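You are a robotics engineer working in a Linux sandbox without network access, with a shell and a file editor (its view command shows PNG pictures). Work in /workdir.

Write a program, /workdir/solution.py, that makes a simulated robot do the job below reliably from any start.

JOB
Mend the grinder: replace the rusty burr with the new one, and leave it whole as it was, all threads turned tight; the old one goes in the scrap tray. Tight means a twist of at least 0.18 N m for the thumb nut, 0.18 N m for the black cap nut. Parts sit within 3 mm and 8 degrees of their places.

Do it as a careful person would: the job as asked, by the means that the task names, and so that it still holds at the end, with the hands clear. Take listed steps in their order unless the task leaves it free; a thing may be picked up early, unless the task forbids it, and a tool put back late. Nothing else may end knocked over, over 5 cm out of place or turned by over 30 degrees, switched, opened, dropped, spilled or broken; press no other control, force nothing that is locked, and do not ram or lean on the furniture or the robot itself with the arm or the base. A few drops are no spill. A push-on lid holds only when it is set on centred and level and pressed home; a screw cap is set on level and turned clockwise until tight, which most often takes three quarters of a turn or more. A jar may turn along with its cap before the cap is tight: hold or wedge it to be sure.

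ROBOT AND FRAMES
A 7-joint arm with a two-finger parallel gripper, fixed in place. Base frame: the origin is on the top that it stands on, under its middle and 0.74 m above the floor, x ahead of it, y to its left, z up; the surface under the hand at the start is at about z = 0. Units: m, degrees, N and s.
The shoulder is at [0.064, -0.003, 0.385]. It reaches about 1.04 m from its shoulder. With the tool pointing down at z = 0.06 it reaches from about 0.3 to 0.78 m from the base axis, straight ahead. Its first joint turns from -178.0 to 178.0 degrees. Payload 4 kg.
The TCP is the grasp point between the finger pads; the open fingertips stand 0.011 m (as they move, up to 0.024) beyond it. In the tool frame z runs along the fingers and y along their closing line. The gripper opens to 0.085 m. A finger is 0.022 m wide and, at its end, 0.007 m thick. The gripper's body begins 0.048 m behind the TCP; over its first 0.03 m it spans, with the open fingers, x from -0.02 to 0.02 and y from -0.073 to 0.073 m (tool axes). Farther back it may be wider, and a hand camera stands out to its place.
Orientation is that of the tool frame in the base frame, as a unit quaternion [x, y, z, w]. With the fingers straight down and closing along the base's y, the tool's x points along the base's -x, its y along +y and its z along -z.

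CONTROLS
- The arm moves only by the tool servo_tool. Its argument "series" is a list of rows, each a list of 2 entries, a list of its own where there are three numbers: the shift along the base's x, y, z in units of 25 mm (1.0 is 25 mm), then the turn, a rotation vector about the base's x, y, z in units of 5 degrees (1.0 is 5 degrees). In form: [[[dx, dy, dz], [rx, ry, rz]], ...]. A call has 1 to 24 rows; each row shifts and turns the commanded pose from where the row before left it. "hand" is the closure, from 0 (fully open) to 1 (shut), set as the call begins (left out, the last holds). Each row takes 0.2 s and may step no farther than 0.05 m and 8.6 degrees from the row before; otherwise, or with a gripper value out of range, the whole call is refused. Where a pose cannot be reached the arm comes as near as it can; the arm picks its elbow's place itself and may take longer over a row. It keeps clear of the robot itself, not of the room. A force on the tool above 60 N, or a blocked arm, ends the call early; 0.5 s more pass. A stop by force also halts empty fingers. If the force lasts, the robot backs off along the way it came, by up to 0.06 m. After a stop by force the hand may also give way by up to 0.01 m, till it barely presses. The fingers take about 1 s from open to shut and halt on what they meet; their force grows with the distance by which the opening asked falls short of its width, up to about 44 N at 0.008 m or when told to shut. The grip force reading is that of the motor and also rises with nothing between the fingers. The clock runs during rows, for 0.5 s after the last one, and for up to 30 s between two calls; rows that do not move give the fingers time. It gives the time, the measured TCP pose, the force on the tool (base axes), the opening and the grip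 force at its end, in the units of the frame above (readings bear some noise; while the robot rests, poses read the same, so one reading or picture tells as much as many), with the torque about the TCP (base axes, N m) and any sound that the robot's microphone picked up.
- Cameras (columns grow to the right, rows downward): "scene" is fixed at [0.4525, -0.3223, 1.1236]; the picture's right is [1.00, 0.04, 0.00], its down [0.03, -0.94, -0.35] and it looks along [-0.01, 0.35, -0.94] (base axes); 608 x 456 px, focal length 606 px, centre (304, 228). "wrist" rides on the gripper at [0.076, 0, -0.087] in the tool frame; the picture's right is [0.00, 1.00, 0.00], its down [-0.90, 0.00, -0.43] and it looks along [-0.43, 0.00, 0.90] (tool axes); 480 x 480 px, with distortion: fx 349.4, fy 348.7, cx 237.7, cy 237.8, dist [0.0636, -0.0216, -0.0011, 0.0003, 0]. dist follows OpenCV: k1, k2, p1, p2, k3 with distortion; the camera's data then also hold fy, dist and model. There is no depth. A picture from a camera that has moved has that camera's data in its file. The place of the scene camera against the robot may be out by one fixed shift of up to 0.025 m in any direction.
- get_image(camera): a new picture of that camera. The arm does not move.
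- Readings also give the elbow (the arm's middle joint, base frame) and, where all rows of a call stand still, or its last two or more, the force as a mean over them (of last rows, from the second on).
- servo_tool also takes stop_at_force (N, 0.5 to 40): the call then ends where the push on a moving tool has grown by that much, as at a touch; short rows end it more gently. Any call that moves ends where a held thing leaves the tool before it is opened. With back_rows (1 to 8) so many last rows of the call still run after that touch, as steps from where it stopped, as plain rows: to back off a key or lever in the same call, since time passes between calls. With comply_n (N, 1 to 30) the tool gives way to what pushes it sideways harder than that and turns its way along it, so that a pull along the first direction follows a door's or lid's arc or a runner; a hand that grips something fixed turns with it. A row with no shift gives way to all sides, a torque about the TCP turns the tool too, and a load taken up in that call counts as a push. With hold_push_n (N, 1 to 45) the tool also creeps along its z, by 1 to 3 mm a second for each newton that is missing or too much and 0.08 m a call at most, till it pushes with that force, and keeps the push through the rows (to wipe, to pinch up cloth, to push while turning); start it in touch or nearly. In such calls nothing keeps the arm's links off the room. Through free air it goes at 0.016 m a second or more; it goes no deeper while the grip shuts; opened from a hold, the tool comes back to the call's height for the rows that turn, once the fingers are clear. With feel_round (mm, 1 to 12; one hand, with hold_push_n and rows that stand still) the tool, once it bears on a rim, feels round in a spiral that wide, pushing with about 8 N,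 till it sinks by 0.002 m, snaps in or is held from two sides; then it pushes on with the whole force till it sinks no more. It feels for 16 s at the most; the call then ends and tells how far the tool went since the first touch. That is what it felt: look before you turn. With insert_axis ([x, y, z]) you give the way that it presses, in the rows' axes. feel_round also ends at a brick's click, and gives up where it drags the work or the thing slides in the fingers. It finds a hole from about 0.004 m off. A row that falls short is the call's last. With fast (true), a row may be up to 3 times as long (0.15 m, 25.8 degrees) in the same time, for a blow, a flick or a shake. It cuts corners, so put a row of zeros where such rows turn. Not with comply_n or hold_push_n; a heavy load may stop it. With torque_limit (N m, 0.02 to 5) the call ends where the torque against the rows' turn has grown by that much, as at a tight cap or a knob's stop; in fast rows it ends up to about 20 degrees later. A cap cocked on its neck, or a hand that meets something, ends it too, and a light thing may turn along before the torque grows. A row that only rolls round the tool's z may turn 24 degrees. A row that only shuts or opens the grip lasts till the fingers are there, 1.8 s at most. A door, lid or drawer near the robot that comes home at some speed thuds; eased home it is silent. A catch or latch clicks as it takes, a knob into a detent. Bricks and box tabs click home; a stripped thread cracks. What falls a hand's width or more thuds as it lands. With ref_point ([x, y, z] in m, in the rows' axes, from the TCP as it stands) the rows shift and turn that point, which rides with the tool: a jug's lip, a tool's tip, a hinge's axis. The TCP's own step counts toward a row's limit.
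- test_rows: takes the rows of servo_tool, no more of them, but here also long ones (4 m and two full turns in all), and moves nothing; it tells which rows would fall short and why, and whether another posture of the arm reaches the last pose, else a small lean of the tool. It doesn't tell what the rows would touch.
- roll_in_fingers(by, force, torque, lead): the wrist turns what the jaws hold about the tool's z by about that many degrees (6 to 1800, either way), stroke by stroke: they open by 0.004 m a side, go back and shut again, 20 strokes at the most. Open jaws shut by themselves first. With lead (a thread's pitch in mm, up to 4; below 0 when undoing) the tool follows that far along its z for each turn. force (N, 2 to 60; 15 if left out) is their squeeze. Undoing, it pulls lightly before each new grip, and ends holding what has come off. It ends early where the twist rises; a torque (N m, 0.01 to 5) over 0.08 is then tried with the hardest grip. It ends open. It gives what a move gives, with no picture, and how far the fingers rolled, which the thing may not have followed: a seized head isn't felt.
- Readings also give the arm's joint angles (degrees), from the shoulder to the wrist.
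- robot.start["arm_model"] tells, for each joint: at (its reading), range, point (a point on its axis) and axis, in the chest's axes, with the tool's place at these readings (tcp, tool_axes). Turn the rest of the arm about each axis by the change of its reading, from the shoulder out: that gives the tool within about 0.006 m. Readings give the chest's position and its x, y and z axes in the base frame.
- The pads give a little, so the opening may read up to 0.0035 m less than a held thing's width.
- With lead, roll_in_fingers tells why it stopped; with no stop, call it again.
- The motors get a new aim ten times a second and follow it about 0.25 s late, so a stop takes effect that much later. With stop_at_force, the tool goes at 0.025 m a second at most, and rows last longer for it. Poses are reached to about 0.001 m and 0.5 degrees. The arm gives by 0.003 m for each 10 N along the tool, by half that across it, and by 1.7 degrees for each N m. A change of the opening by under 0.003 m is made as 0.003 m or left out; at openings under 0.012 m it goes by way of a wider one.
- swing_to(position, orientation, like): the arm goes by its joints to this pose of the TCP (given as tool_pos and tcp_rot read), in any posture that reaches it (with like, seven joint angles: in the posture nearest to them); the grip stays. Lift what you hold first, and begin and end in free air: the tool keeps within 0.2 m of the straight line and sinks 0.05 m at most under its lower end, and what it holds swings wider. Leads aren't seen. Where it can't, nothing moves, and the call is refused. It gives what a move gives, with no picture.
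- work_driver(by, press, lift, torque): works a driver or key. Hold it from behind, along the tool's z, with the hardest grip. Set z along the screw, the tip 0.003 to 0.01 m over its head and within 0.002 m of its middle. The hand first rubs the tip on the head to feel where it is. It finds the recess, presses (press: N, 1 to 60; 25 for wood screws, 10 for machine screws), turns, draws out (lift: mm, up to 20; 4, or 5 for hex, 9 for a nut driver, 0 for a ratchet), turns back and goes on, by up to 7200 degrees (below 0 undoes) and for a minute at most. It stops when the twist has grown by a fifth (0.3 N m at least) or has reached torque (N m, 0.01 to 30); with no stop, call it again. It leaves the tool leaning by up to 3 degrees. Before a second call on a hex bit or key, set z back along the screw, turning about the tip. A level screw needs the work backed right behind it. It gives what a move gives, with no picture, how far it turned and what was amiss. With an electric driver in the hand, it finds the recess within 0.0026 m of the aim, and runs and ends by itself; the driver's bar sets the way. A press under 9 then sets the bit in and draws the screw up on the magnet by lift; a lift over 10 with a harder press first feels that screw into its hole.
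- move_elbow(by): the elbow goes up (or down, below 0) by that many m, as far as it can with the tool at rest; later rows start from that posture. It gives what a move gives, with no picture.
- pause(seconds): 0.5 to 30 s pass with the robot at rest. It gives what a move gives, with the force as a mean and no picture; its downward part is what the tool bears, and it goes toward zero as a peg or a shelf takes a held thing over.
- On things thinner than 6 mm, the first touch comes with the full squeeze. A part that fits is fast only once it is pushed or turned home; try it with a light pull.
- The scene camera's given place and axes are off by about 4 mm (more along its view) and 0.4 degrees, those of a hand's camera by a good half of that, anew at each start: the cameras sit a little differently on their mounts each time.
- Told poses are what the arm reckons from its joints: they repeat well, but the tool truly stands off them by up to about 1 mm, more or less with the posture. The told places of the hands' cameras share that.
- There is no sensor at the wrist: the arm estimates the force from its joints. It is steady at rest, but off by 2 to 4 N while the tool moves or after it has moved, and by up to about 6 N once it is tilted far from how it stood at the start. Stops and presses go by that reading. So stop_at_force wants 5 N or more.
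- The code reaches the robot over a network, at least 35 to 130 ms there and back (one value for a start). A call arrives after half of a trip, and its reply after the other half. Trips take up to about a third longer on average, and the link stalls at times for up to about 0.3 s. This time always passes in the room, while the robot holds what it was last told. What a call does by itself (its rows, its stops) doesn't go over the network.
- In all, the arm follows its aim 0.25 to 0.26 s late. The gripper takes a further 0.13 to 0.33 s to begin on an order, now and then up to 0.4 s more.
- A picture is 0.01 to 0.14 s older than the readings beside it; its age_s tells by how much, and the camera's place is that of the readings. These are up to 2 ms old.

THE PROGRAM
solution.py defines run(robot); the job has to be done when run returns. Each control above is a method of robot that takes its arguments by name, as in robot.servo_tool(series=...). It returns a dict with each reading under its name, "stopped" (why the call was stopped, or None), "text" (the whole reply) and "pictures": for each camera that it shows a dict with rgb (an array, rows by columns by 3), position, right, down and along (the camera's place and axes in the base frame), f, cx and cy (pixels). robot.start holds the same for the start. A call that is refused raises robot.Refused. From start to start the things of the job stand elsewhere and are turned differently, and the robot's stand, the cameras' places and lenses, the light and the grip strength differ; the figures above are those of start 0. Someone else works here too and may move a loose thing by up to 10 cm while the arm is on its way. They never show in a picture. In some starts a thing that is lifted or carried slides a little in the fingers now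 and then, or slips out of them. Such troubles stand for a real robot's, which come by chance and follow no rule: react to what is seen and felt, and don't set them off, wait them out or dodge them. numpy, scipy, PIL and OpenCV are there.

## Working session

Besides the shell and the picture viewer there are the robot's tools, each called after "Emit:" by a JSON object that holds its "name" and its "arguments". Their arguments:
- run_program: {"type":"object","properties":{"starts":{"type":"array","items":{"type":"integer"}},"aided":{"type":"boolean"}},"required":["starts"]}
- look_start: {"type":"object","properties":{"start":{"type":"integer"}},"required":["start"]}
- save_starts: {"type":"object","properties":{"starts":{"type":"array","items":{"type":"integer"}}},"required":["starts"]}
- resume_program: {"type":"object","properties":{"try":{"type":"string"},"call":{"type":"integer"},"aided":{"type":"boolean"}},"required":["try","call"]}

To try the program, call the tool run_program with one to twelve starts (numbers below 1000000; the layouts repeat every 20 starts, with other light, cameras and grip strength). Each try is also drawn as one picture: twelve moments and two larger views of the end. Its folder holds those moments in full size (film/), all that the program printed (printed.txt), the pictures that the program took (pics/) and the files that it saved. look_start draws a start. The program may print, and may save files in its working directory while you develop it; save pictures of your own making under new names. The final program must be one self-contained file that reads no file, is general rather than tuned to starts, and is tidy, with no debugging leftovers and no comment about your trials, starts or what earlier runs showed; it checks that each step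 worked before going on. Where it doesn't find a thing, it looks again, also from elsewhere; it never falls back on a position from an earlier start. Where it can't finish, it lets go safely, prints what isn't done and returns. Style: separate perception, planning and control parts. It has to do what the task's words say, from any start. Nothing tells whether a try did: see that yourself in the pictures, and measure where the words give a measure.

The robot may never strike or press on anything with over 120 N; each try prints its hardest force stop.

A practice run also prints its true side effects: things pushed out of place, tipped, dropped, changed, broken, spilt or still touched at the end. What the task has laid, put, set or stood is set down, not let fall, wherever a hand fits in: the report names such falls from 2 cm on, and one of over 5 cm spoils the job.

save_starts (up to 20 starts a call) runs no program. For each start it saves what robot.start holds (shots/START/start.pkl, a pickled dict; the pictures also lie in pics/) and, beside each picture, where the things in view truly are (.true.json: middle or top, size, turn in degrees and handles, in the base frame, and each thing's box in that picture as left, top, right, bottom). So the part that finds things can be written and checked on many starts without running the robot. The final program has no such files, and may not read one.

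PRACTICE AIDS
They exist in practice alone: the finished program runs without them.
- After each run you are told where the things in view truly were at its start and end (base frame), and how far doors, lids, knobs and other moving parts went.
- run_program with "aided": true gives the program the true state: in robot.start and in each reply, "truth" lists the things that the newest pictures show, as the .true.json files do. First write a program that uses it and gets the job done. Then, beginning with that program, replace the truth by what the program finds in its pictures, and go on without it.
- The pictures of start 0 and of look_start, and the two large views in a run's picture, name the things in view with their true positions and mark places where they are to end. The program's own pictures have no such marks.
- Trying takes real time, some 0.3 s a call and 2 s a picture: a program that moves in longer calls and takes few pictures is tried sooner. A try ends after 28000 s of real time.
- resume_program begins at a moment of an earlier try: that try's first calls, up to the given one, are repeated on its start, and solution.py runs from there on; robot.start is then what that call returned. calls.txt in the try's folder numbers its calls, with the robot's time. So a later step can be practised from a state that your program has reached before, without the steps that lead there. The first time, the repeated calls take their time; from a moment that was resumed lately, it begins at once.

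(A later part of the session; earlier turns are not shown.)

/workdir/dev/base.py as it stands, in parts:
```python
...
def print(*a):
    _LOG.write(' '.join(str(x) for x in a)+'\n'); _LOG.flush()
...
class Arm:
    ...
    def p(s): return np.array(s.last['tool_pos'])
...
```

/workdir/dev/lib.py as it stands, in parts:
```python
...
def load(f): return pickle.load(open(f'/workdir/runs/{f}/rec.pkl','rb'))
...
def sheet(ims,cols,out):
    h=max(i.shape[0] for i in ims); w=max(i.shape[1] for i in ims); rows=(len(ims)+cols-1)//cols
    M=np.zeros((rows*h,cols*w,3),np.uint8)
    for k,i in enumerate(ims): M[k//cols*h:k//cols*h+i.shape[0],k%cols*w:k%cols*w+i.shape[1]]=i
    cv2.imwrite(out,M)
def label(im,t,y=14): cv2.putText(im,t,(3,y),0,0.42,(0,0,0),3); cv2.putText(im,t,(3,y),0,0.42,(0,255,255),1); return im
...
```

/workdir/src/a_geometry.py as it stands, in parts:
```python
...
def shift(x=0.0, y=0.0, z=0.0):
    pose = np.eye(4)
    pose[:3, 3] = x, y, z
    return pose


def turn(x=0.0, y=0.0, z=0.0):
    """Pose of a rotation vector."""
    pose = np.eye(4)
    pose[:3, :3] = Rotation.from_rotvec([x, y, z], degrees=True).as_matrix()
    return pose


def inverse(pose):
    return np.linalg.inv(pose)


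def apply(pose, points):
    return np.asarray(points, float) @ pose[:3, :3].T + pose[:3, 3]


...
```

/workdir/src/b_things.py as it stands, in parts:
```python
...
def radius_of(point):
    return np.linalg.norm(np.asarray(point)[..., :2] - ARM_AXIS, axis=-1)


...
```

```bash
cd /workdir && cat dev/lib.py dev/base.py dev/e8.py dev/t8.py
```

```text
import glob,pickle,time,sys,json
for _f in sorted(glob.glob('/workdir/src/*.py')): exec(compile(open(_f).read(),_f,'exec'))
np.set_printoptions(precision=2,suppress=True,linewidth=170)
def load(f): return pickle.load(open(f'/workdir/runs/{f}/rec.pkl','rb'))
RUNS=['009_start9','011_start29','011_start36','011_start22','011_start27','011_start31','011_start33','011_start35']+[f'008_start{s}' for s in (0,1,3,5,8,13,14)]
def gpose(rec):
    for r in rec:
        for t in r[2]:
            if t['name']=='grinder hopper': return shift(*t['centre'][:2])@turn(z=t['yaw'])
def draw(im,view,shape,pose,sc,org,col=(0,255,0)):
    pts,sp=shape.visible_edges(apply(inverse(pose),view.pose[:3,3]))
    for q in view.project(apply(pose,pts)):
        u=((q+0.5-org)*sc-0.5)
        if np.all(np.abs(u)<1e4): cv2.circle(im,(int(round(u[0])),int(round(u[1]))),1,col,-1)
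def crop(rgb,centre,half,sc):
    org=np.round(np.array(centre)-half).astype(int)
    M=np.array([[sc,0,(0.5-org[0])*sc-0.5],[0,sc,(0.5-org[1])*sc-0.5]],float)
    return cv2.warpAffine(np.ascontiguousarray(rgb[:,:,::-1]),M,(int(round(2*half*sc)),)*2,flags=cv2.INTER_CUBIC),org
def sheet(ims,cols,out):
    h=max(i.shape[0] for i in ims); w=max(i.shape[1] for i in ims); rows=(len(ims)+cols-1)//cols
    M=np.zeros((rows*h,cols*w,3),np.uint8)
    for k,i in enumerate(ims): M[k//cols*h:k//cols*h+i.shape[0],k%cols*w:k%cols*w+i.shape[1]]=i
    cv2.imwrite(out,M)
def label(im,t,y=14): cv2.putText(im,t,(3,y),0,0.42,(0,0,0),3); cv2.putText(im,t,(3,y),0,0.42,(0,255,255),1); return im
def painted(rgb,v):
    im=np.zeros_like(rgb)+40
    for c,col in dict(table=(150,150,150),steel=(255,255,255),rust=(0,90,160),red=(0,0,255),yellow=(0,255,255),blue=(255,0,0),black=(0,160,0)).items(): im[v.mask(c)]=col
    return im
import numpy as np, cv2, math, pickle
from scipy.spatial.transform import Rotation as Rot
_LOG=open('log.txt','w')
def print(*a):
    _LOG.write(' '.join(str(x) for x in a)+'\n'); _LOG.flush()
def down(yaw):
    a=math.radians(yaw); x=np.array([math.cos(a),math.sin(a),0]); z=np.array([0,0,-1.])
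    return np.column_stack([x,np.cross(z,x),z])
def heading(R): return math.degrees(math.atan2(R[1,0],R[0,0]))
def hand(gap): return float(np.clip(1-gap/0.0852,0,1))
CAM_P=np.array([0.076,0,-0.087])
CAM_R=np.column_stack([[0,1,0],[-0.9023,0,-0.431],[-0.431,0,0.9023]])
Z=[[0,0,0],[0,0,0]]
STD=['time','tool_pos','tcp_rot','contact_force','wrist_torque','finger_gap','grasp_force','joint angles','elbow','chest position','chest axes',"joints allow a turn about the tool's z of",'mean force']
class Arm:
    def __init__(s,robot):
        s.r=robot; s.last=robot.start; s.sync()
    def sync(s): s.cp=s.p; s.cR=s.R
    @property
    def p(s): return np.array(s.last['tool_pos'])
    @property
    def R(s): return Rot.from_quat(s.last['tcp_rot']).as_matrix()
    def servo(s,rows,**k):
        s.last=s.r.servo_tool(series=rows,**k)
        for d,r in rows:
            s.cp=s.cp+np.array(d)*0.025; s.cR=Rot.from_rotvec(np.radians(r)*5).as_matrix()@s.cR
        if s.last['stopped'] or 'hold_push_n' in k or 'out of reach' in s.last['text']: s.sync()
        return s.last
    def rows(s,p,R=None,step=0.045,ang=8.0,n=None):
        d=np.array(p)-s.cp
        rv=np.zeros(3) if R is None else np.degrees(Rot.from_matrix(R@s.cR.T).as_rotvec())
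        if n is None: n=max(1,math.ceil(np.linalg.norm(d)/step),math.ceil(np.linalg.norm(rv)/ang))
        return [[(d/n/0.025).tolist(),(rv/n/5).tolist()] for _ in range(n)]
    def move(s,p,R=None,step=0.045,ang=8.0,**k):
        rows=s.rows(p,R,step,ang)
        for i in range(0,len(rows),24):
            s.servo(rows[i:i+24],**k)
            if s.last['stopped']: break
        return s.last
    def rollrows(s,deg,step=23):
        n=math.ceil(abs(deg)/step); ax=-s.cR[:,2]
        return [[[0,0,0],(ax*deg/n/5).tolist()]]*n
    def swing(s,p,yaw):
        az=math.degrees(math.atan2(p[1],p[0]-0.06))
        like=[az,20,0,90,0,70,(yaw-az+180)%360-180]
        s.last=s.r.swing_to(position=list(map(float,p)),orientation=Rot.from_matrix(down(yaw)).as_quat().tolist(),like=like)
        s.cp=np.array(p,float); s.cR=down(yaw)
    def pic(s,names=(),cam='wrist'):
        r=s.r.get_image(camera=cam)
        for t in r.get('truth',[]):
            if any(n in t['name'] for n in names): print('    TRUE',t['name'],t.get('centre',t.get('top')),t['yaw'],t.get('tilt'))
        s.truth=r.get('truth')
        return r['pictures'][cam]
    def show(s,tag=''):
        l=s.last; R=s.R
        print(f"{tag} t{l['time']} p{l['tool_pos']} e{np.round((s.p-s.cp)*1e3,1).tolist()} h{heading(R):.1f} F{l['contact_force']} T{l['wrist_torque']} gap {l['finger_gap']} {l['grasp_force']} J3,7 {l['joint angles'][2]},{l['joint angles'][6]}")
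        for t in l['text'].split('\n'):
            if t.split(':')[0] not in STD: print('    >>',t[:230])
def cam_pose(eye,target,right):
    z=np.array(target,float)-eye; z/=np.linalg.norm(z)
    x=np.array(right,float)-z*np.dot(z,right)
    x/=np.linalg.norm(x); y=np.cross(z,x)
    Rc=np.column_stack([x,y,z]); R=Rc@CAM_R.T
    return np.array(eye)-R@CAM_P,R
def sidepic(a,target,heading_,dist,elev):
    h=math.radians(heading_); e=math.radians(elev)
    d=np.array([math.cos(h)*math.cos(e),math.sin(h)*math.cos(e),math.sin(e)])
    p,R=cam_pose(np.array(target)+dist*d,target,right=[math.sin(h),-math.cos(h),0])
    a.move(p,R); a.pic()
def run(robot):
    a=Arm(robot); rec=[]
    try: job(a,robot,rec)
    except Exception as e:
        import traceback; print(traceback.format_exc())
    pickle.dump(rec,open('rec.pkl','wb'))
def job(a,robot,rec):
    T={t['name']:t for t in robot.start['truth']}
    G=np.array(T['grinder hopper']['centre'][:2]); yaw=T['grinder hopper']['yaw']
    c,s=math.cos(math.radians(yaw)),math.sin(math.radians(yaw))
    W=lambda x,y: G+np.array([c*x-s*y,s*x+c*y])
    az=lambda p: math.degrees(math.atan2(p[1],p[0]-0.06))
    def near(h,p,per=360): return az(p)+(h-az(p)+per/2)%per-per/2
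    seed=int(abs(T['new burr']['centre'][0])*1000)
    OFF={494:0.0,720:0.001,441:0.002,232:0.0015,87:0.0007}.get(seed,0.0005); print('OFF',OFF)
    off=OFF*np.array([0.8,0.6])
    def pic(tag,names=()):
        p=a.pic(names); rec.append((tag,p,a.truth,{k:a.last[k] for k in ('tool_pos','tcp_rot','finger_gap','joint angles')}))
    def go(xy,z,h=None,**k):
        if h is not None:
            d=near(h,xy)-near(heading(a.cR),a.cp)
            if abs(d)>150: a.move([*(a.cp[:2]+xy)/2,z],down(heading(a.cR)+d/2))
        a.move([*xy,z],None if h is None else down(h),**k)
    def up(z,**k): a.move([*a.cp[:2],z],**k)
    def held():
        if a.last['finger_gap']<0.015: a.show('LOST'); raise RuntimeError('lost')
    busy=[(np.array(T['new burr']['centre'][:2]),0.05),(np.array(T['bmill scrap']['top'][:2]),0.09)]
    def spot(r,ys,xs):
        best=None
        for x in xs:
            for y in ys:
                p=W(x,y); d=np.linalg.norm(p-[0.06,0])
                if 0.3<d<0.68 and all(np.linalg.norm(p-q)>r+rq for q,rq in busy):
                    sc=math.hypot(x,y)
                    if best is None or sc<best[0]: best=(sc,p)
        busy.append((best[1],r)); return best[1]
    xs=np.arange(-0.4,0.4,0.01)
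    try: P={'hopper':spot(0.10,[-0.15,-0.18],xs)}
    except: P={'hopper':spot(0.10,[0,-0.1],[-0.28,0.28])}
    for n in ('cap','collar','nutA','nutB'): P[n]=spot(0.035,[-0.13,-0.17,-0.21],xs)
    try: P['crank']=spot(0.04,[-0.20],xs)
    except: P['crank']=spot(0.04,[0.0],[-0.2,0.2,0.3,-0.3])
    print(P)
    def settle():
        tgt=a.cp.copy()
        for i in range(3):
            e=tgt-a.p
            if np.abs(e[:2]).max()<0.0003: break
            a.move(a.cp+0.7*e)
        return tgt
    def unscrew(xy,half):
        a.servo([Z]+a.rollrows(-half),hand=hand(0.036),torque_limit=0.6)
        for k in range(20):
            a.servo([Z]+a.rollrows(2*half),hand=1)
            if k==0: a.show('turn0')
            if (k+1)*2*half>=1950:
                z=a.cp[2]
                a.servo([[[0,0,0.14],[0,0,0]],Z,Z])
                if a.p[2]-z>0.0015:
                    a.show(f'off after {(k+1)*2*half}'); a.servo([[[0,0,0.1],[0,0,0]]]+a.rollrows(-half)); return
                a.move([*xy,z])
            a.servo([Z]+a.rollrows(-2*half)+[[[0,0,2*half/360/25],[0,0,0]]],hand=hand(0.036))
        raise RuntimeError('stuck')
    GZ={}
    def put(n,h,z,gap,zt):
        up(zt,step=0.02); held(); go(P[n],zt,h); held(); pic('carry_'+n); up(z+0.004,step=0.03)
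        up(z-0.008,step=0.001,stop_at_force=6); a.show('down '+n); GZ[n]=(a.p,h)
        a.servo([Z],hand=hand(gap)); up(z+0.05); pic('parked_'+n)
    def get(n,gap,name):
        p,h=GZ[n]; up(max(a.cp[2],0.22)); go(p[:2],0.22,h,hand=hand(gap)); up(p[2]+0.05); pic('fetch_'+n)
        up(p[2],step=0.02); a.servo([Z],hand=1); a.show('got '+n); held(); pic('grip_'+n,[name])
    def lower(z,tag,feel=True):
        for i in range(4):
            up(z-0.004,step=0.0015,stop_at_force=6); a.show(tag)
            if a.p[2]<z+0.0015: return True
            if not feel: return False
            a.servo([Z,Z],hold_push_n=8,feel_round=3); a.show('  feel')
    def screw(xy,zseat,tag,mode):
        up(zseat,step=0.001,stop_at_force=6); a.show('on stud'); z0=a.p[2]; half=105
        for k in range(14):
            zc=a.p[2]-0.0015
            a.servo([Z,[[0,0,(zc-a.cp[2])/0.025],[0,0,0]]]+a.rollrows(-2*half),hand=1,torque_limit=0.3); a.show(f'in{k} dz {1e3*(a.p[2]-z0):.1f}')
            if a.last['stopped'] and k>5: break
            if k in(1,): pic('screwing',[tag])
            a.servo([Z]+[[[0,0,(a.p[2]-a.cp[2])/0.025],[0,0,0]]],hand=hand(0.036))
            a.servo(a.rollrows(near(az(xy)+half,xy)-near(heading(a.cR),xy)))
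        pic('snug',[tag,'crank'])
        if mode=='steps':
            for k in range(16):
                a.servo(a.rollrows(-2)+[Z,Z]); a.show(f'step{k}')
                if abs(a.last['wrist_torque'][2])>1.3: break
        else:
            a.servo([Z],hand=hand(0.036)); a.move(a.p,down(az(xy)+40))
            a.last=robot.roll_in_fingers(by=80,torque=mode,lead=1.0,force=40); a.sync(); a.show('rollin')
        pic('tight',[tag,'crank'])
        a.servo([Z],hand=hand(0.04)); up(0.24); pic('after',[tag,'crank'])
    up(0.45); a.swing([*G,0.32],az(G)); pic('mid')
    for dh in (-100,100,0): go(G,0.23,az(G)+dh); pic('cal')
    # cap
    go(G,0.22,az(G),hand=hand(0.04)); up(0.184,step=0.02); pic('at_cap'); unscrew(G,135); pic('held_cap',['cap'])
    put('cap',az(P['cap']),0.028,0.045,0.205)
    hc=yaw-90
    up(0.22); go(G,0.22,hc); pic('over_crank',['crank']); up(0.1695,step=0.02); a.servo([Z],hand=1); pic('held_crank',['crank'])
    put('crank',hc,0.0255,0.045,0.205)
    up(0.22); go(G,0.21,az(G),hand=hand(0.05)); pic('over_collar'); up(0.156,step=0.02); a.servo([Z],hand=1); pic('held_collar')
    put('collar',az(P['collar']),0.026,0.055,0.205)
    N={'nutA':W(-0.085,0),'nutB':W(0.085,0)}
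    for n,xy in N.items():
        up(0.21); go(xy,0.21,az(xy),hand=hand(0.036)); up(0.16); pic('over_'+n); up(0.110,step=0.02); unscrew(xy,105); pic('held_'+n)
        up(0.17,step=0.02); put(n,az(P[n]),0.034,0.045,0.21)
    hh=near(yaw,G,180)
    up(0.22); go(G,0.21,hh,hand=hand(0.034)); pic('over_hopper'); up(0.140,step=0.004,stop_at_force=8); a.show('at boss'); a.servo([Z],hand=1); a.show('grip'); pic('held_hopper',['hopper'])
    zh=a.p[2]
    put('hopper',hh,zh-0.07,0.034,zh+0.11)
    up(0.22); go(G,0.21,az(G),hand=hand(0.04)); pic('over_rusty'); up(0.120,step=0.004,stop_at_force=8); a.show('at burr'); a.servo([Z],hand=1); a.show('grip'); pic('held_rusty')
    up(0.235,step=0.01); a.show('lifted'); held(); tr=np.array(T['bmill scrap']['top'][:2]); go(tr,0.235,az(tr)); up(0.14); pic('over_tray'); up(0.06); up(0.045,step=0.001,stop_at_force=6); a.show('in tray')
    a.servo([Z],hand=hand(0.04)); up(0.16); pic('tray_done',['rusty'])
    for k in range(3):
        B=T['new burr']['centre'] if k==0 else B
        go(np.array(B[:2]),0.16,az(B),hand=hand(0.045)); pic('burr_far'); t=[t for t in a.truth if t['name']=='new burr'][0]; B=t['centre']
        hb=near(t['yaw'],B,90); go(np.array(B[:2]),0.16,hb); up(0.10); pic('burr_near'); up(0.050,step=0.02); a.servo([Z],hand=1); pic('grip_burr',['new burr'])
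        if a.last['finger_gap']>0.015: break
        B=[t for t in a.truth if t['name']=='new burr'][0]['centre']; up(0.16)
    up(0.235,step=0.02); held(); go(G+off,0.235,near(yaw,G,90)); up(0.222); settle(); pic('hover_burr',['new burr'])
    lower(0.120,'burr'); pic('seated_burr',['new burr']); a.servo([Z],hand=hand(0.04)); up(0.21); pic('done_burr',['new burr'])
    get('hopper',0.034,'hopper'); up(zh+0.11,step=0.02); held(); go(G+off,zh+0.11,hh); up(zh+0.065); settle(); pic('hover_hopper',['hopper'])
    lower(zh,'hopper'); pic('seated_hopper',['hopper']); a.servo([Z],hand=hand(0.034)); up(0.21); pic('done_hopper',['hopper'])
    for (n,xy),mode in zip(N.items(),(0.3,'steps')):
        get(n,0.045,'thumb'); up(0.21,step=0.02); held(); go(xy+off,0.21,az(xy)+105); up(0.130); settle(); pic('hover_'+n,['thumb'])
        screw(xy,0.110,'thumb',mode)
    get('collar',0.055,'collar'); up(0.21,step=0.02); held(); go(G+off,0.21,az(G)); up(0.198); settle(); pic('hover_collar',['collar'])
    lower(0.156,'collar'); a.servo([Z],hand=hand(0.05)); up(0.21); pic('done_collar',['collar'])
    get('crank',0.045,'crank'); up(0.21,step=0.02); held(); go(G+off,0.21,hc); up(0.198); settle(); pic('hover_crank',['crank'])
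    lower(0.1695,'crank'); pic('seated_crank',['crank']); a.servo([Z],hand=hand(0.045)); up(0.22); pic('done_crank',['crank'])
    get('cap',0.045,'cap'); up(0.22,step=0.02); held(); go(G+off,0.22,az(G)+105); up(0.20); settle(); pic('hover_cap',['cap'])
    screw(G,0.184,'cap',0.5 if OFF<0.0012 else 'steps')
    go(G,0.26,hc); pic('end',['cap','crank','collar','thumb','hopper','burr'])
exec(open('/workdir/dev/lib.py').read())
print(CAMERA_MOUNT)
ims=[]
for s in range(20):
    st=pickle.load(open(f'shots/{s}/start.pkl','rb')); p=st['pictures']['scene']; v=View(p)
    T={t['name']:t for t in json.load(open(f'shots/{s}/pics/000_scene.true.json'))['things']}
    g=spot_grinder(v); t=T['grinder hopper']
    print(s,v.tint,None if g is None else ((g[:2,3]-t['centre'][:2])*1e3,round(wrap(yaw_of(g)-t['yaw'],180),1)))
    ims.append(label(cv2.resize(painted(p['rgb'],v),None,fx=0.55,fy=0.55,interpolation=cv2.INTER_AREA),str(s)))
sheet(ims,5,'v/a.png')
```

View /workdir/start0/pics/000_scene.png

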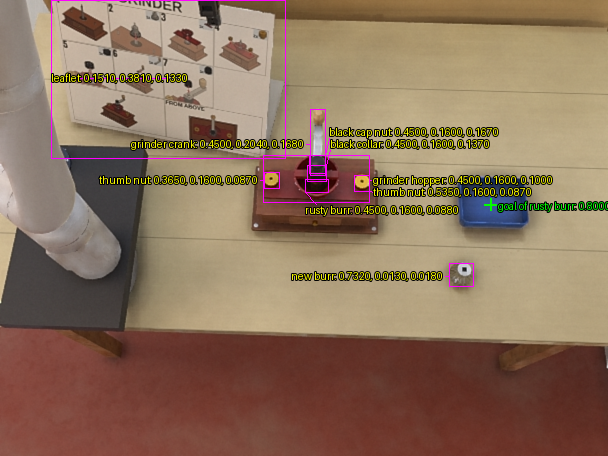

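```bash
cd /workdir && cat dev/recm.py && python3 - <<'E'
import pickle
rec=pickle.load(open('runs/009_start9/rec.pkl','rb'))
print([(i,r[0]) for i,r in enumerate(rec)])
print(rec[5][2])
print({k:v for k,v in rec[5][1].items() if k!='rgb'})
for s in (22,29):
    rec=pickle.load(open(f'runs/011_start{s}/rec.pkl','rb'))
    print([(i,r[0]) for i,r in enumerate(rec)])
E
cat shots/0/pics/000_scene.true.json | head -c 3000
```

```text
import sys,pickle,cv2,numpy as np
# usage: recm.py rec.pkl out cols scale idx-range [crop]
rec=pickle.load(open(sys.argv[1],'rb')); out,cols,sc=sys.argv[2],int(sys.argv[3]),float(sys.argv[4])
idx=[]
for p in sys.argv[5].split(','):
    if '-' in p: a,b=map(int,p.split('-')); idx+=list(range(a,min(b+1,len(rec))))
    else: idx.append(int(p))
c=[int(v) for v in sys.argv[6].split(',')] if len(sys.argv)>6 else None
ims=[]
for i in idx:
    im=np.ascontiguousarray(rec[i][1]['rgb'][:,:,::-1])
    if c: im=im[c[1]:c[3],c[0]:c[2]]
    im=cv2.resize(im,None,fx=sc,fy=sc,interpolation=cv2.INTER_CUBIC if sc>1 else cv2.INTER_AREA)
    cv2.putText(im,f'{i} {rec[i][0]}',(4,14),0,0.45,(0,255,255),1); ims.append(im)
h=max(i.shape[0] for i in ims); w=max(i.shape[1] for i in ims)
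rows=(len(ims)+cols-1)//cols
M=np.zeros((rows*h,cols*w,3),np.uint8)
for k,i in enumerate(ims): M[k//cols*h:k//cols*h+i.shape[0],k%cols*w:k%cols*w+i.shape[1]]=i
cv2.imwrite(out,M)
[(0, 'mid'), (1, 'cal'), (2, 'cal'), (3, 'cal'), (4, 'at_cap'), (5, 'held_cap'), (6, 'carry_cap'), (7, 'parked_cap'), (8, 'over_crank'), (9, 'held_crank'), (10, 'carry_crank'), (11, 'parked_crank'), (12, 'over_collar'), (13, 'held_collar'), (14, 'carry_collar'), (15, 'parked_collar'), (16, 'over_nutA'), (17, 'held_nutA'), (18, 'carry_nutA'), (19, 'parked_nutA'), (20, 'over_nutB'), (21, 'held_nutB'), (22, 'carry_nutB'), (23, 'parked_nutB'), (24, 'over_hopper'), (25, 'held_hopper'), (26, 'carry_hopper'), (27, 'parked_hopper'), (28, 'over_rusty'), (29, 'held_rusty'), (30, 'over_tray'), (31, 'tray_done'), (32, 'burr_far'), (33, 'burr_near'), (34, 'grip_burr'), (35, 'hover_burr'), (36, 'seated_burr'), (37, 'done_burr'), (38, 'fetch_hopper'), (39, 'grip_hopper'), (40, 'hover_hopper'), (41, 'seated_hopper'), (42, 'done_hopper'), (43, 'fetch_nutA'), (44, 'grip_nutA'), (45, 'hover_nutA'), (46, 'screwing'), (47, 'snug'), (48, 'tight'), (49, 'after'), (50, 'fetch_nutB'), (51, 'grip_nutB'), (52, 'hover_nutB'), (53, 'screwing'), (54, 'snug'), (55, 'tight'), (56, 'after'), (57, 'fetch_collar'), (58, 'grip_collar'), (59, 'hover_collar'), (60, 'done_collar'), (61, 'fetch_crank'), (62, 'grip_crank'), (63, 'hover_crank'), (64, 'seated_crank'), (65, 'done_crank'), (66, 'fetch_cap'), (67, 'grip_cap'), (68, 'hover_cap'), (69, 'screwing'), (70, 'snug'), (71, 'tight'), (72, 'after'), (73, 'end')]
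[{'name': 'new burr', 'centre': [0.087, 0.415, 0.018], 'size': [0.044, 0.044, 0.036], 'yaw': 27.0, 'tilt': 0, 'foot_top_z': [0.0, 0.036]}, {'name': 'grinder hopper', 'centre': [0.5, 0.29, 0.1], 'size': [0.2, 0.084, 0.06], 'yaw': -180.0, 'tilt': 0, 'foot_top_z': [0.07, 0.13]}, {'name': 'black collar', 'centre': [0.499, 0.289, 0.138], 'size': [0.034, 0.034, 0.014], 'yaw': -178.0, 'tilt': 4, 'foot_top_z': [0.13, 0.146]}, {'name': 'grinder crank', 'centre': [0.501, 0.244, 0.165], 'size': [0.112, 0.024, 0.048], 'yaw': -88.0, 'tilt': 5, 'foot_top_z': [0.137, 0.194]}, {'name': 'thumb nut', 'centre': [0.585, 0.29, 0.087], 'size': [0.027, 0.027, 0.022], 'yaw': -180.0, 'tilt': 0, 'foot_top_z': [0.076, 0.098]}, {'name': 'thumb nut', 'centre': [0.415, 0.29, 0.087], 'size': [0.027, 0.027, 0.022], 'yaw': -180.0, 'tilt': 0, 'foot_top_z': [0.076, 0.098]}, {'name': 'black cap nut', 'centre': [0.5, 0.291, 0.179], 'size': [0.027, 0.027, 0.022], 'yaw': 52.0, 'tilt': 0, 'foot_top_z': [0.168, 0.191]}, {'name': 'rusty burr', 'centre': [0.5, 0.29, 0.088], 'size': [0.044, 0.044, 0.036], 'yaw': -180.0, 'tilt': 0, 'foot_top_z': [0.07, 0.106]}, {'name': 'bmill scrap', 'top': [0.15, 0.29, 0.004], 'size': [0.124, 0.094], 'yaw': 180.0}, {'name': 'leaflet', 'centre': [0.786, 0.06, 0.133], 'size': [0.42, 0.193, 0.265], 'yaw': -168.0, 'tilt': 0, 'foot_top_z': [0.0, 0.265]}, {'name': 'scrap tray', 'centre': [0.15, 0.29, 0.015], 'size': [0.13, 0.1, 0.03], 'yaw': 180.0, 'tilt': 0, 'foot_top_z': [0.0, 0.03]}]
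{'position': array([0.5622, 0.3322, 0.2828]), 'right': array([ 5.520e-01, -8.339e-01, -3.000e-04]), 'down': array([-0.7536, -0.4991,  0.4278]), 'along': array([-0.3568, -0.2359, -0.9039]), 'f': 349.4, 'cx': 237.7, 'cy': 237.8, 'fy': 348.7, 'dist': array([ 0.0636, -0.0216, -0.0011,  0.0003,  0.    ]), 'model': 'radial', 'age_s': 0.086}
[(0, 'mid'), (1, 'cal'), (2, 'cal'), (3, 'cal'), (4, 'at_cap'), (5, 'held_cap'), (6, 'carry_cap'), (7, 'look_cap'), (8, 'over_crank'), (9, 'held_crank'), (10, 'carry_crank'), (11, 'look_crank'), (12, 'view_crank'), (13, 'view_crank'), (14, 'view_crank'), (15, 'over_collar'), (16, 'held_collar'), (17, 'carry_collar'), (18, 'look_collar'), (19, 'view_collar'), (20, 'view_collar'), (21, 'view_collar'), (22, 'over_nutA'), (23, 'held_nutA'), (24, 'carry_nutA'), (25, 'look_nutA'), (26, 'view_nutA'), (27, 'view_nutA'), (28, 'view_nutA'), (29, 'over_nutB'), (30, 'held_nutB'), (31, 'carry_nutB'), (32, 'look_nutB'), (33, 'view_nutB'), (34, 'view_nutB'), (35, 'view_nutB'), (36, 'over_hopper'), (37, 'held_hopper'), (38, 'carry_hopper'), (39, 'look_hopper'), (40, 'view_hopper'), (41, 'view_hopper'), (42, 'view_hopper'), (43, 'over_rusty'), (44, 'held_rusty'), (45, 'carry_rusty'), (46, 'look_rusty'), (47, 'view_rusty'), (48, 'view_rusty'), (49, 'view_rusty'), (50, 'look_new'), (51, 'view_new'), (52, 'view_new'), (53, 'view_new'), (54, 'look_new'), (55, 'held_new'), (56, 'carry_new'), (57, 'look_new'), (58, 'view_new'), (59, 'view_new'), (60, 'view_new')]
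[(0, 'mid'), (1, 'cal'), (2, 'cal'), (3, 'cal'), (4, 'at_cap'), (5, 'held_cap'), (6, 'carry_cap'), (7, 'look_cap'), (8, 'view_cap'), (9, 'view_cap'), (10, 'view_cap'), (11, 'side_cap'), (12, 'over_crank'), (13, 'held_crank'), (14, 'carry_crank'), (15, 'look_crank'), (16, 'view_crank'), (17, 'view_crank'), (18, 'view_crank'), (19, 'side_crank'), (20, 'over_collar'), (21, 'held_collar'), (22, 'carry_collar'), (23, 'look_collar'), (24, 'view_collar'), (25, 'view_collar'), (26, 'view_collar'), (27, 'side_collar'), (28, 'over_nutA'), (29, 'held_nutA'), (30, 'look_nutA'), (31, 'view_nutA'), (32, 'view_nutA'), (33, 'view_nutA'), (34, 'side_nutA'), (35, 'over_nutB'), (36, 'held_nutB'), (37, 'carry_nutB'), (38, 'look_nutB'), (39, 'view_nutB'), (40, 'view_nutB'), (41, 'view_nutB'), (42, 'side_nutB'), (43, 'over_hopper'), (44, 'held_hopper'), (45, 'carry_hopper'), (46, 'look_hopper'), (47, 'view_hopper'), (48, 'view_hopper'), (49, 'view_hopper'), (50, 'side_hopper'), (51, 'over_rusty'), (52, 'held_rusty'), (53, 'carry_rusty'), (54, 'look_rusty'), (55, 'view_rusty'), (56, 'view_rusty'), (57, 'view_rusty'), (58, 'side_rusty'), (59, 'look_new'), (60, 'view_new'), (61, 'view_new'), (62, 'view_new'), (63, 'side_new'), (64, 'look_new'), (65, 'held_new'), (66, 'side_spindle'), (67, 'fingers'), (68, 'fingers'), (69, 'fingers'), (70, 'fingers'), (71, 'fingers'), (72, 'fingers'), (73, 'fingers')]
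{"time_s": 0.0, "things": [{"name": "new burr", "centre": [0.732, 0.013, 0.018], "size": [0.044, 0.044, 0.036], "yaw": -91.0, "tilt": 0, "foot_top_z": [0.0, 0.036], "box": [449, 263, 473, 286]}, {"name": "grinder hopper", "centre": [0.45, 0.16, 0.1], "size": [0.2, 0.084, 0.06], "yaw": 0.0, "tilt": 0, "foot_top_z": [0.07, 0.13], "box": [263, 155, 369, 202]}, {"name": "black collar", "centre": [0.45, 0.16, 0.137], "size": [0.034, 0.034, 0.014], "yaw": 0.0, "tilt": 0, "foot_top_z": [0.13, 0.144], "box": [307, 165, 326, 181]}, {"name": "grinder crank", "centre": [0.45, 0.204, 0.168], "size": [0.112, 0.024, 0.048], "yaw": 90.0, "tilt": 0, "foot_top_z": [0.144, 0.192], "box": [310, 109, 325, 175]}, {"name": "thumb nut", "centre": [0.365, 0.16, 0.087], "size": [0.027, 0.027, 0.022], "yaw": 0.0, "tilt": 0, "foot_top_z": [0.076, 0.098], "box": [264, 172, 279, 188]}, {"name": "thumb nut", "centre": [0.535, 0.16, 0.087], "size": [0.027, 0.027, 0.022], "yaw": 0.0, "tilt": 0, "foot_top_z": [0.076, 0.098], "box": [354, 175, 369, 191]}, {"name": "black cap nut", "centre": [0.45, 0.16, 0.167], "size": [0.027, 0.027, 0.022], "yaw": 0.0, "tilt": 0, "foot_top_z": [0.156, 0.178], "box": [309, 155, 325, 173]}, {"name": "rusty burr", "centre": [0.45, 0.16, 0.088], "size": [0.044, 0.044, 0.036], "yaw": 0.0, "tilt": 0, "foot_top_z": [0.07, 0.106], "box": [305, 179, 328, 192]}, {"name": "bmill scrap", "top": [0.8, 0.16, 0.004], "size": [0.124, 0.094], "yaw": 0.0}, {"name": "leaflet", "centre": [0.151, 0.381, 0.133], "size": [0.42, 0.193, 0.265], "yaw": -10.0, "tilt": 0, "foot_top_z": [0.0, 0.265], "box": [51, 0, 285, 158]}]}
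```

```bash
cd /workdir && python3 - <<'E'
exec(open('/workdir/dev/lib.py').read())
ims=[]
for s in range(20):
    st=pickle.load(open(f'shots/{s}/start.pkl','rb')); p=st['pictures']['scene']
    ims.append(label(cv2.resize(np.ascontiguousarray(p['rgb'][:,:,::-1]),None,fx=0.62,fy=0.62,interpolation=cv2.INTER_AREA),str(s)))
    T={t['name']:t for t in json.load(open(f'shots/{s}/pics/000_scene.true.json'))['things']}
    g=T['grinder hopper']; G=shift(*g['centre'][:2])@turn(z=g['yaw'])
    loc=lambda n: apply(inverse(G),[T[n]['centre']])[0][:2] if n in T else None
    print(s,g['centre'][:2],g['yaw'],'r',round(float(radius_of(g['centre'])),2),'burr',loc('new burr'),round(float(radius_of(T['new burr']['centre'])),2),'tray',loc('scrap tray'),round(float(radius_of(T['scrap tray']['centre'])),2),'leaf',loc('leaflet'),'base',apply(inverse(G),[[0,0,0]])[0][:2],st['tool_pos'])
sheet(ims,5,'v/a.png')
E
python3 dev/recm.py runs/009_start9/rec.pkl v/b.png 8 0.48 0-3,5,7,9,11,13,17,19,24,25,27-36,38,40,45,49,59,63,65,68,73
```

```text
Traceback (most recent call last):
  File "<stdin>", line 9, in <module>
KeyError: 'scrap tray'
```

View /workdir/v/a.png

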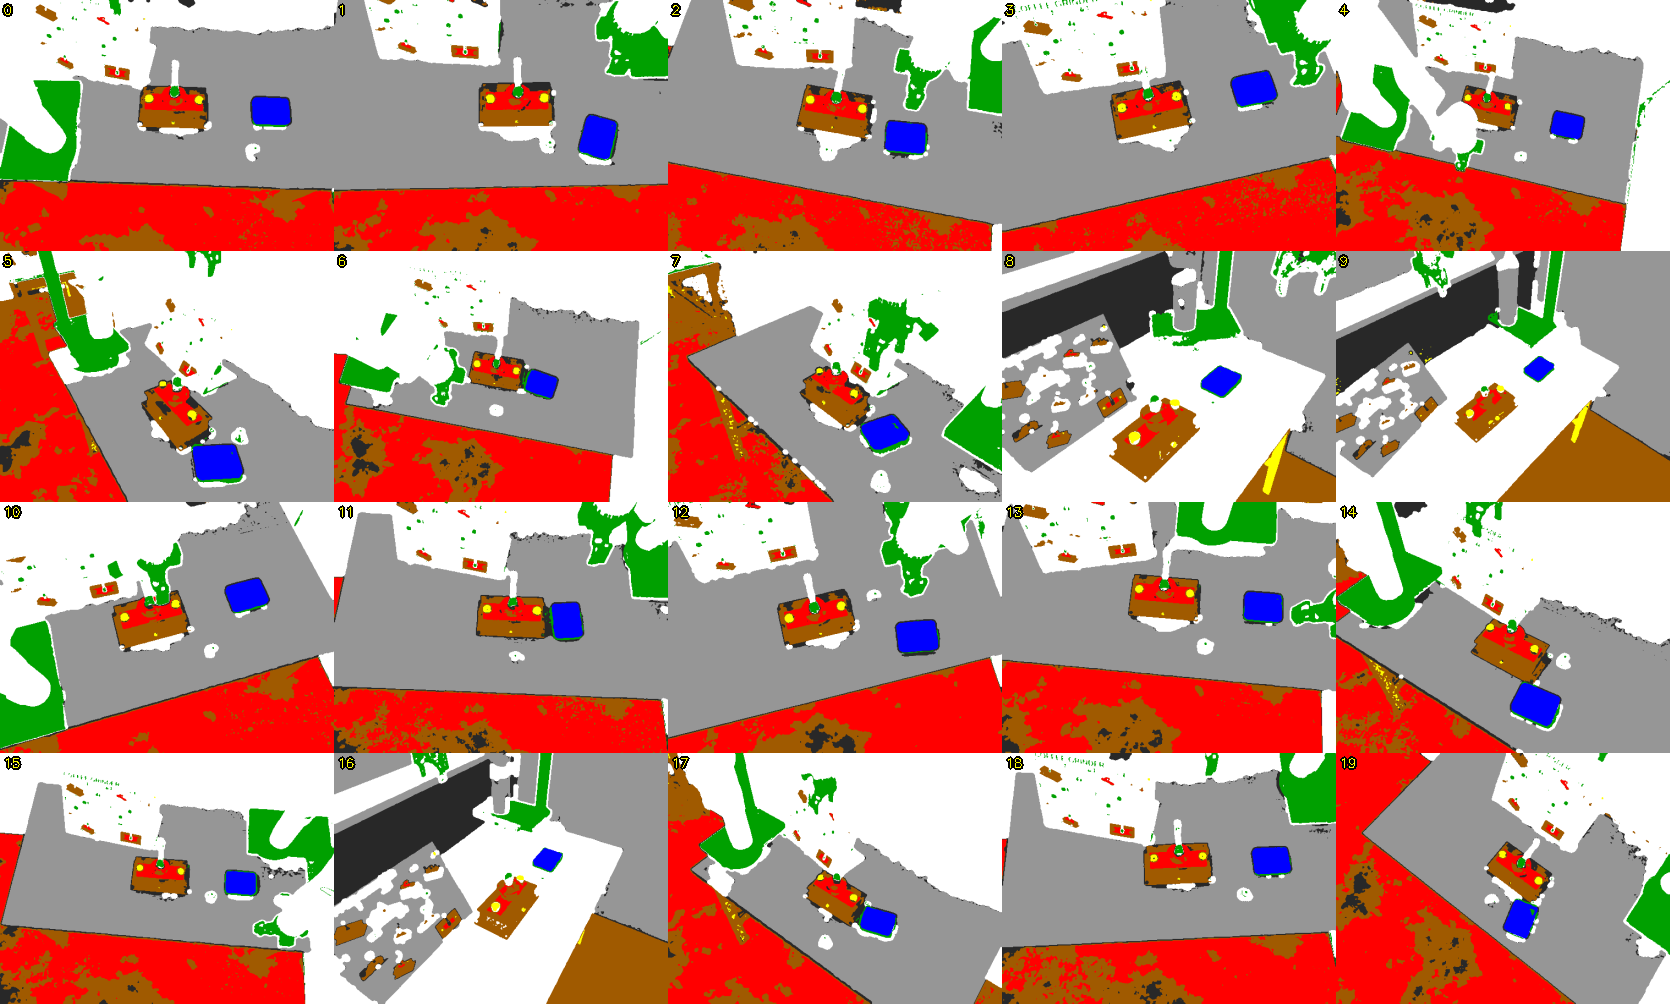

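View /workdir/v/b.png

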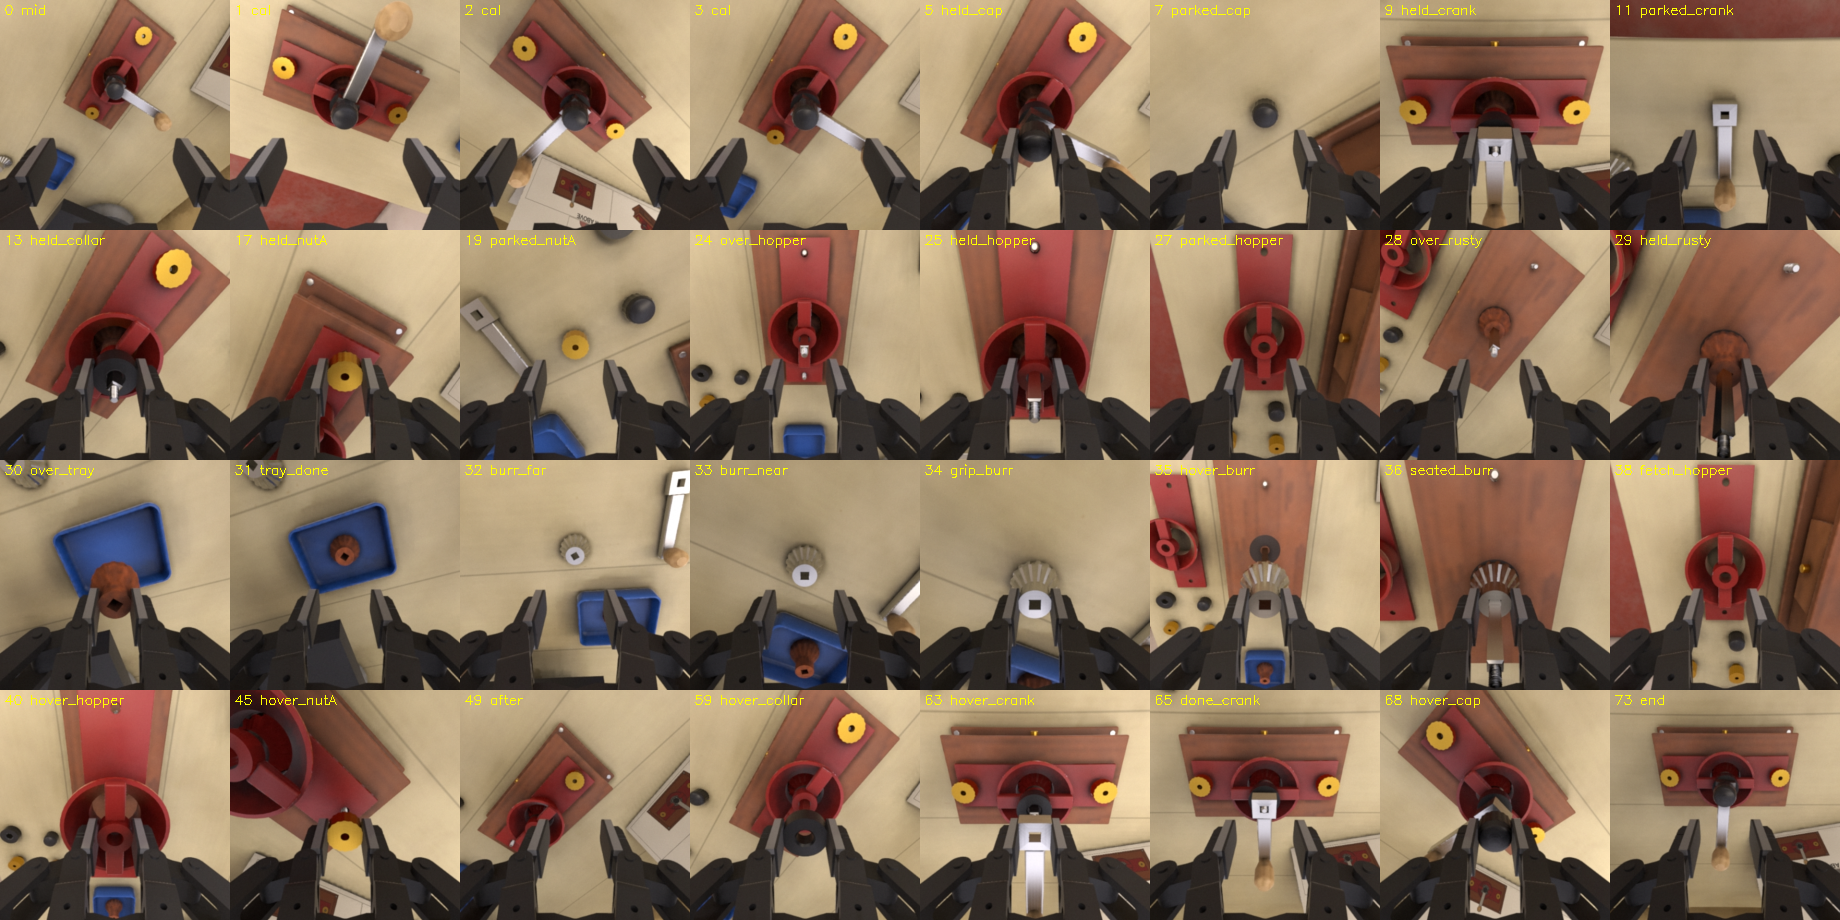

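```bash
cd /workdir && python3 - <<'E'
exec(open('/workdir/dev/lib.py').read())
ims=[]
for s in range(20):
    st=pickle.load(open(f'shots/{s}/start.pkl','rb')); p=st['pictures']['scene']
    ims.append(label(cv2.resize(np.ascontiguousarray(p['rgb'][:,:,::-1]),None,fx=0.62,fy=0.62,interpolation=cv2.INTER_AREA),str(s)))
    T={t['name']:t for t in json.load(open(f'shots/{s}/pics/000_scene.true.json'))['things']}
    T['bmill scrap']['centre']=T['bmill scrap']['top']
    g=T['grinder hopper']; G=shift(*g['centre'][:2])@turn(z=g['yaw'])
    loc=lambda n: apply(inverse(G),[T[n]['centre']])[0][:2] if n in T else None
    print(s,g['centre'][:2],g['yaw'],'r',round(float(radius_of(g['centre'])),2),'burr',loc('new burr'),round(float(radius_of(T['new burr']['centre'])),2),'tray',loc('bmill scrap'),round(float(radius_of(T['bmill scrap']['centre'])),2),'leaf',loc('leaflet'),'base',apply(inverse(G),[[0,0,0]])[0][:2],np.array(st['tool_pos']))
sheet(ims,5,'v/a.png')
E
```

```text
0 [0.45, 0.16] 0.0 r 0.42 burr [ 0.28 -0.15] 0.67 tray [0.35 0.  ] 0.76 leaf [-0.3   0.22] base [-0.45 -0.16] [0.28 0.35 0.36]
1 [0.5, 0.29] -180.0 r 0.53 burr [ 0.1  -0.13] 0.54 tray [ 0.27 -0.11] 0.44 leaf None base [0.5  0.29] [0.31 0.29 0.42]
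2 [0.55, 0.29] -180.0 r 0.57 burr [-0.01 -0.14] 0.65 tray [ 0.25 -0.05] 0.42 leaf None base [0.55 0.29] [0.37 0.32 0.38]
3 [0.55, 0.34] -180.0 r 0.6 burr [ 0.04 -0.12] 0.64 tray [ 0.35 -0.  ] 0.37 leaf None base [0.55 0.34] [0.24 0.44 0.4 ]
4 [0.45, 0.16] 0.0 r 0.42 burr [ 0.18 -0.18] 0.57 tray [0.35 0.  ] 0.76 leaf None base [-0.45 -0.16] [ 0.46 -0.1   0.39]
5 [0.11, -0.5] -90.0 r 0.5 burr [0.18 0.12] 0.7 tray [ 0.22 -0.01] 0.72 leaf [-0.26  0.23] base [-0.5  -0.11] [ 0.29 -0.36  0.44]
6 [0.55, 0.06] 0.0 r 0.49 burr [ 0.03 -0.17] 0.53 tray [ 0.21 -0.02] 0.7 leaf None base [-0.55 -0.06] [ 0.45 -0.09  0.43]
7 [0.5, 0.29] -180.0 r 0.53 burr [ 0.32 -0.14] 0.45 tray [ 0.23 -0.  ] 0.36 leaf None base [0.5  0.29] [0.25 0.39 0.39]
8 [0.559, -0.148] 135.0 r 0.52 burr [ 0.22 -0.05] 0.38 tray [0.35 0.  ] 0.27 leaf None base [0.5  0.29] [0.5  0.21 0.43]
9 [0.5, 0.29] -180.0 r 0.53 burr [ 0.41 -0.13] 0.42 tray [ 0.35 -0.  ] 0.3 leaf None base [0.5  0.29] [0.46 0.02 0.46]
10 [0.45, 0.16] 0.0 r 0.42 burr [ 0.17 -0.16] 0.56 tray [0.35 0.  ] 0.76 leaf None base [-0.45 -0.16] [0.45 0.07 0.4 ]
11 [0.55, 0.29] -180.0 r 0.57 burr [ 0.02 -0.15] 0.64 tray [ 0.2 -0. ] 0.41 leaf None base [0.55 0.29] [0.38 0.26 0.46]
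12 [0.45, 0.34] -180.0 r 0.52 burr [0.21 0.03] 0.36 tray [ 0.31 -0.14] 0.49 leaf None base [0.45 0.34] [0.25 0.38 0.46]
13 [0.34, -0.15] 90.0 r 0.32 burr [ 0.15 -0.15] 0.43 tray [0.35 0.  ] 0.34 leaf None base [0.15 0.34] [0.5  0.21 0.44]
14 [0.55, 0.06] 0.0 r 0.49 burr [0.17 0.07] 0.67 tray [ 0.17 -0.13] 0.66 leaf None base [-0.55 -0.06] [0.45 0.09 0.46]
15 [0.24, -0.5] 90.0 r 0.53 burr [ 0.23 -0.07] 0.37 tray [0.35 0.  ] 0.23 leaf None base [0.5  0.24] [ 0.53 -0.11  0.38]
16 [0.55, 0.34] -180.0 r 0.6 burr [ 0.2  -0.04] 0.48 tray [ 0.35 -0.  ] 0.37 leaf None base [0.55 0.34] [ 0.46 -0.04  0.4 ]
17 [0.55, 0.06] 0.0 r 0.49 burr [ 0.08 -0.19] 0.59 tray [0.2  0.01] 0.7 leaf [-0.26  0.22] base [-0.55 -0.06] [0.4  0.18 0.36]
18 [0.55, 0.34] -180.0 r 0.6 burr [ 0.24 -0.12] 0.53 tray [ 0.35 -0.  ] 0.37 leaf None base [0.55 0.34] [0.46 0.15 0.37]
19 [0.55, 0.29] -180.0 r 0.57 burr [-0.02 -0.16] 0.68 tray [ 0.12 -0.15] 0.57 leaf [-0.1  0.3] base [0.55 0.29] [ 0.53 -0.11  0.36]
```

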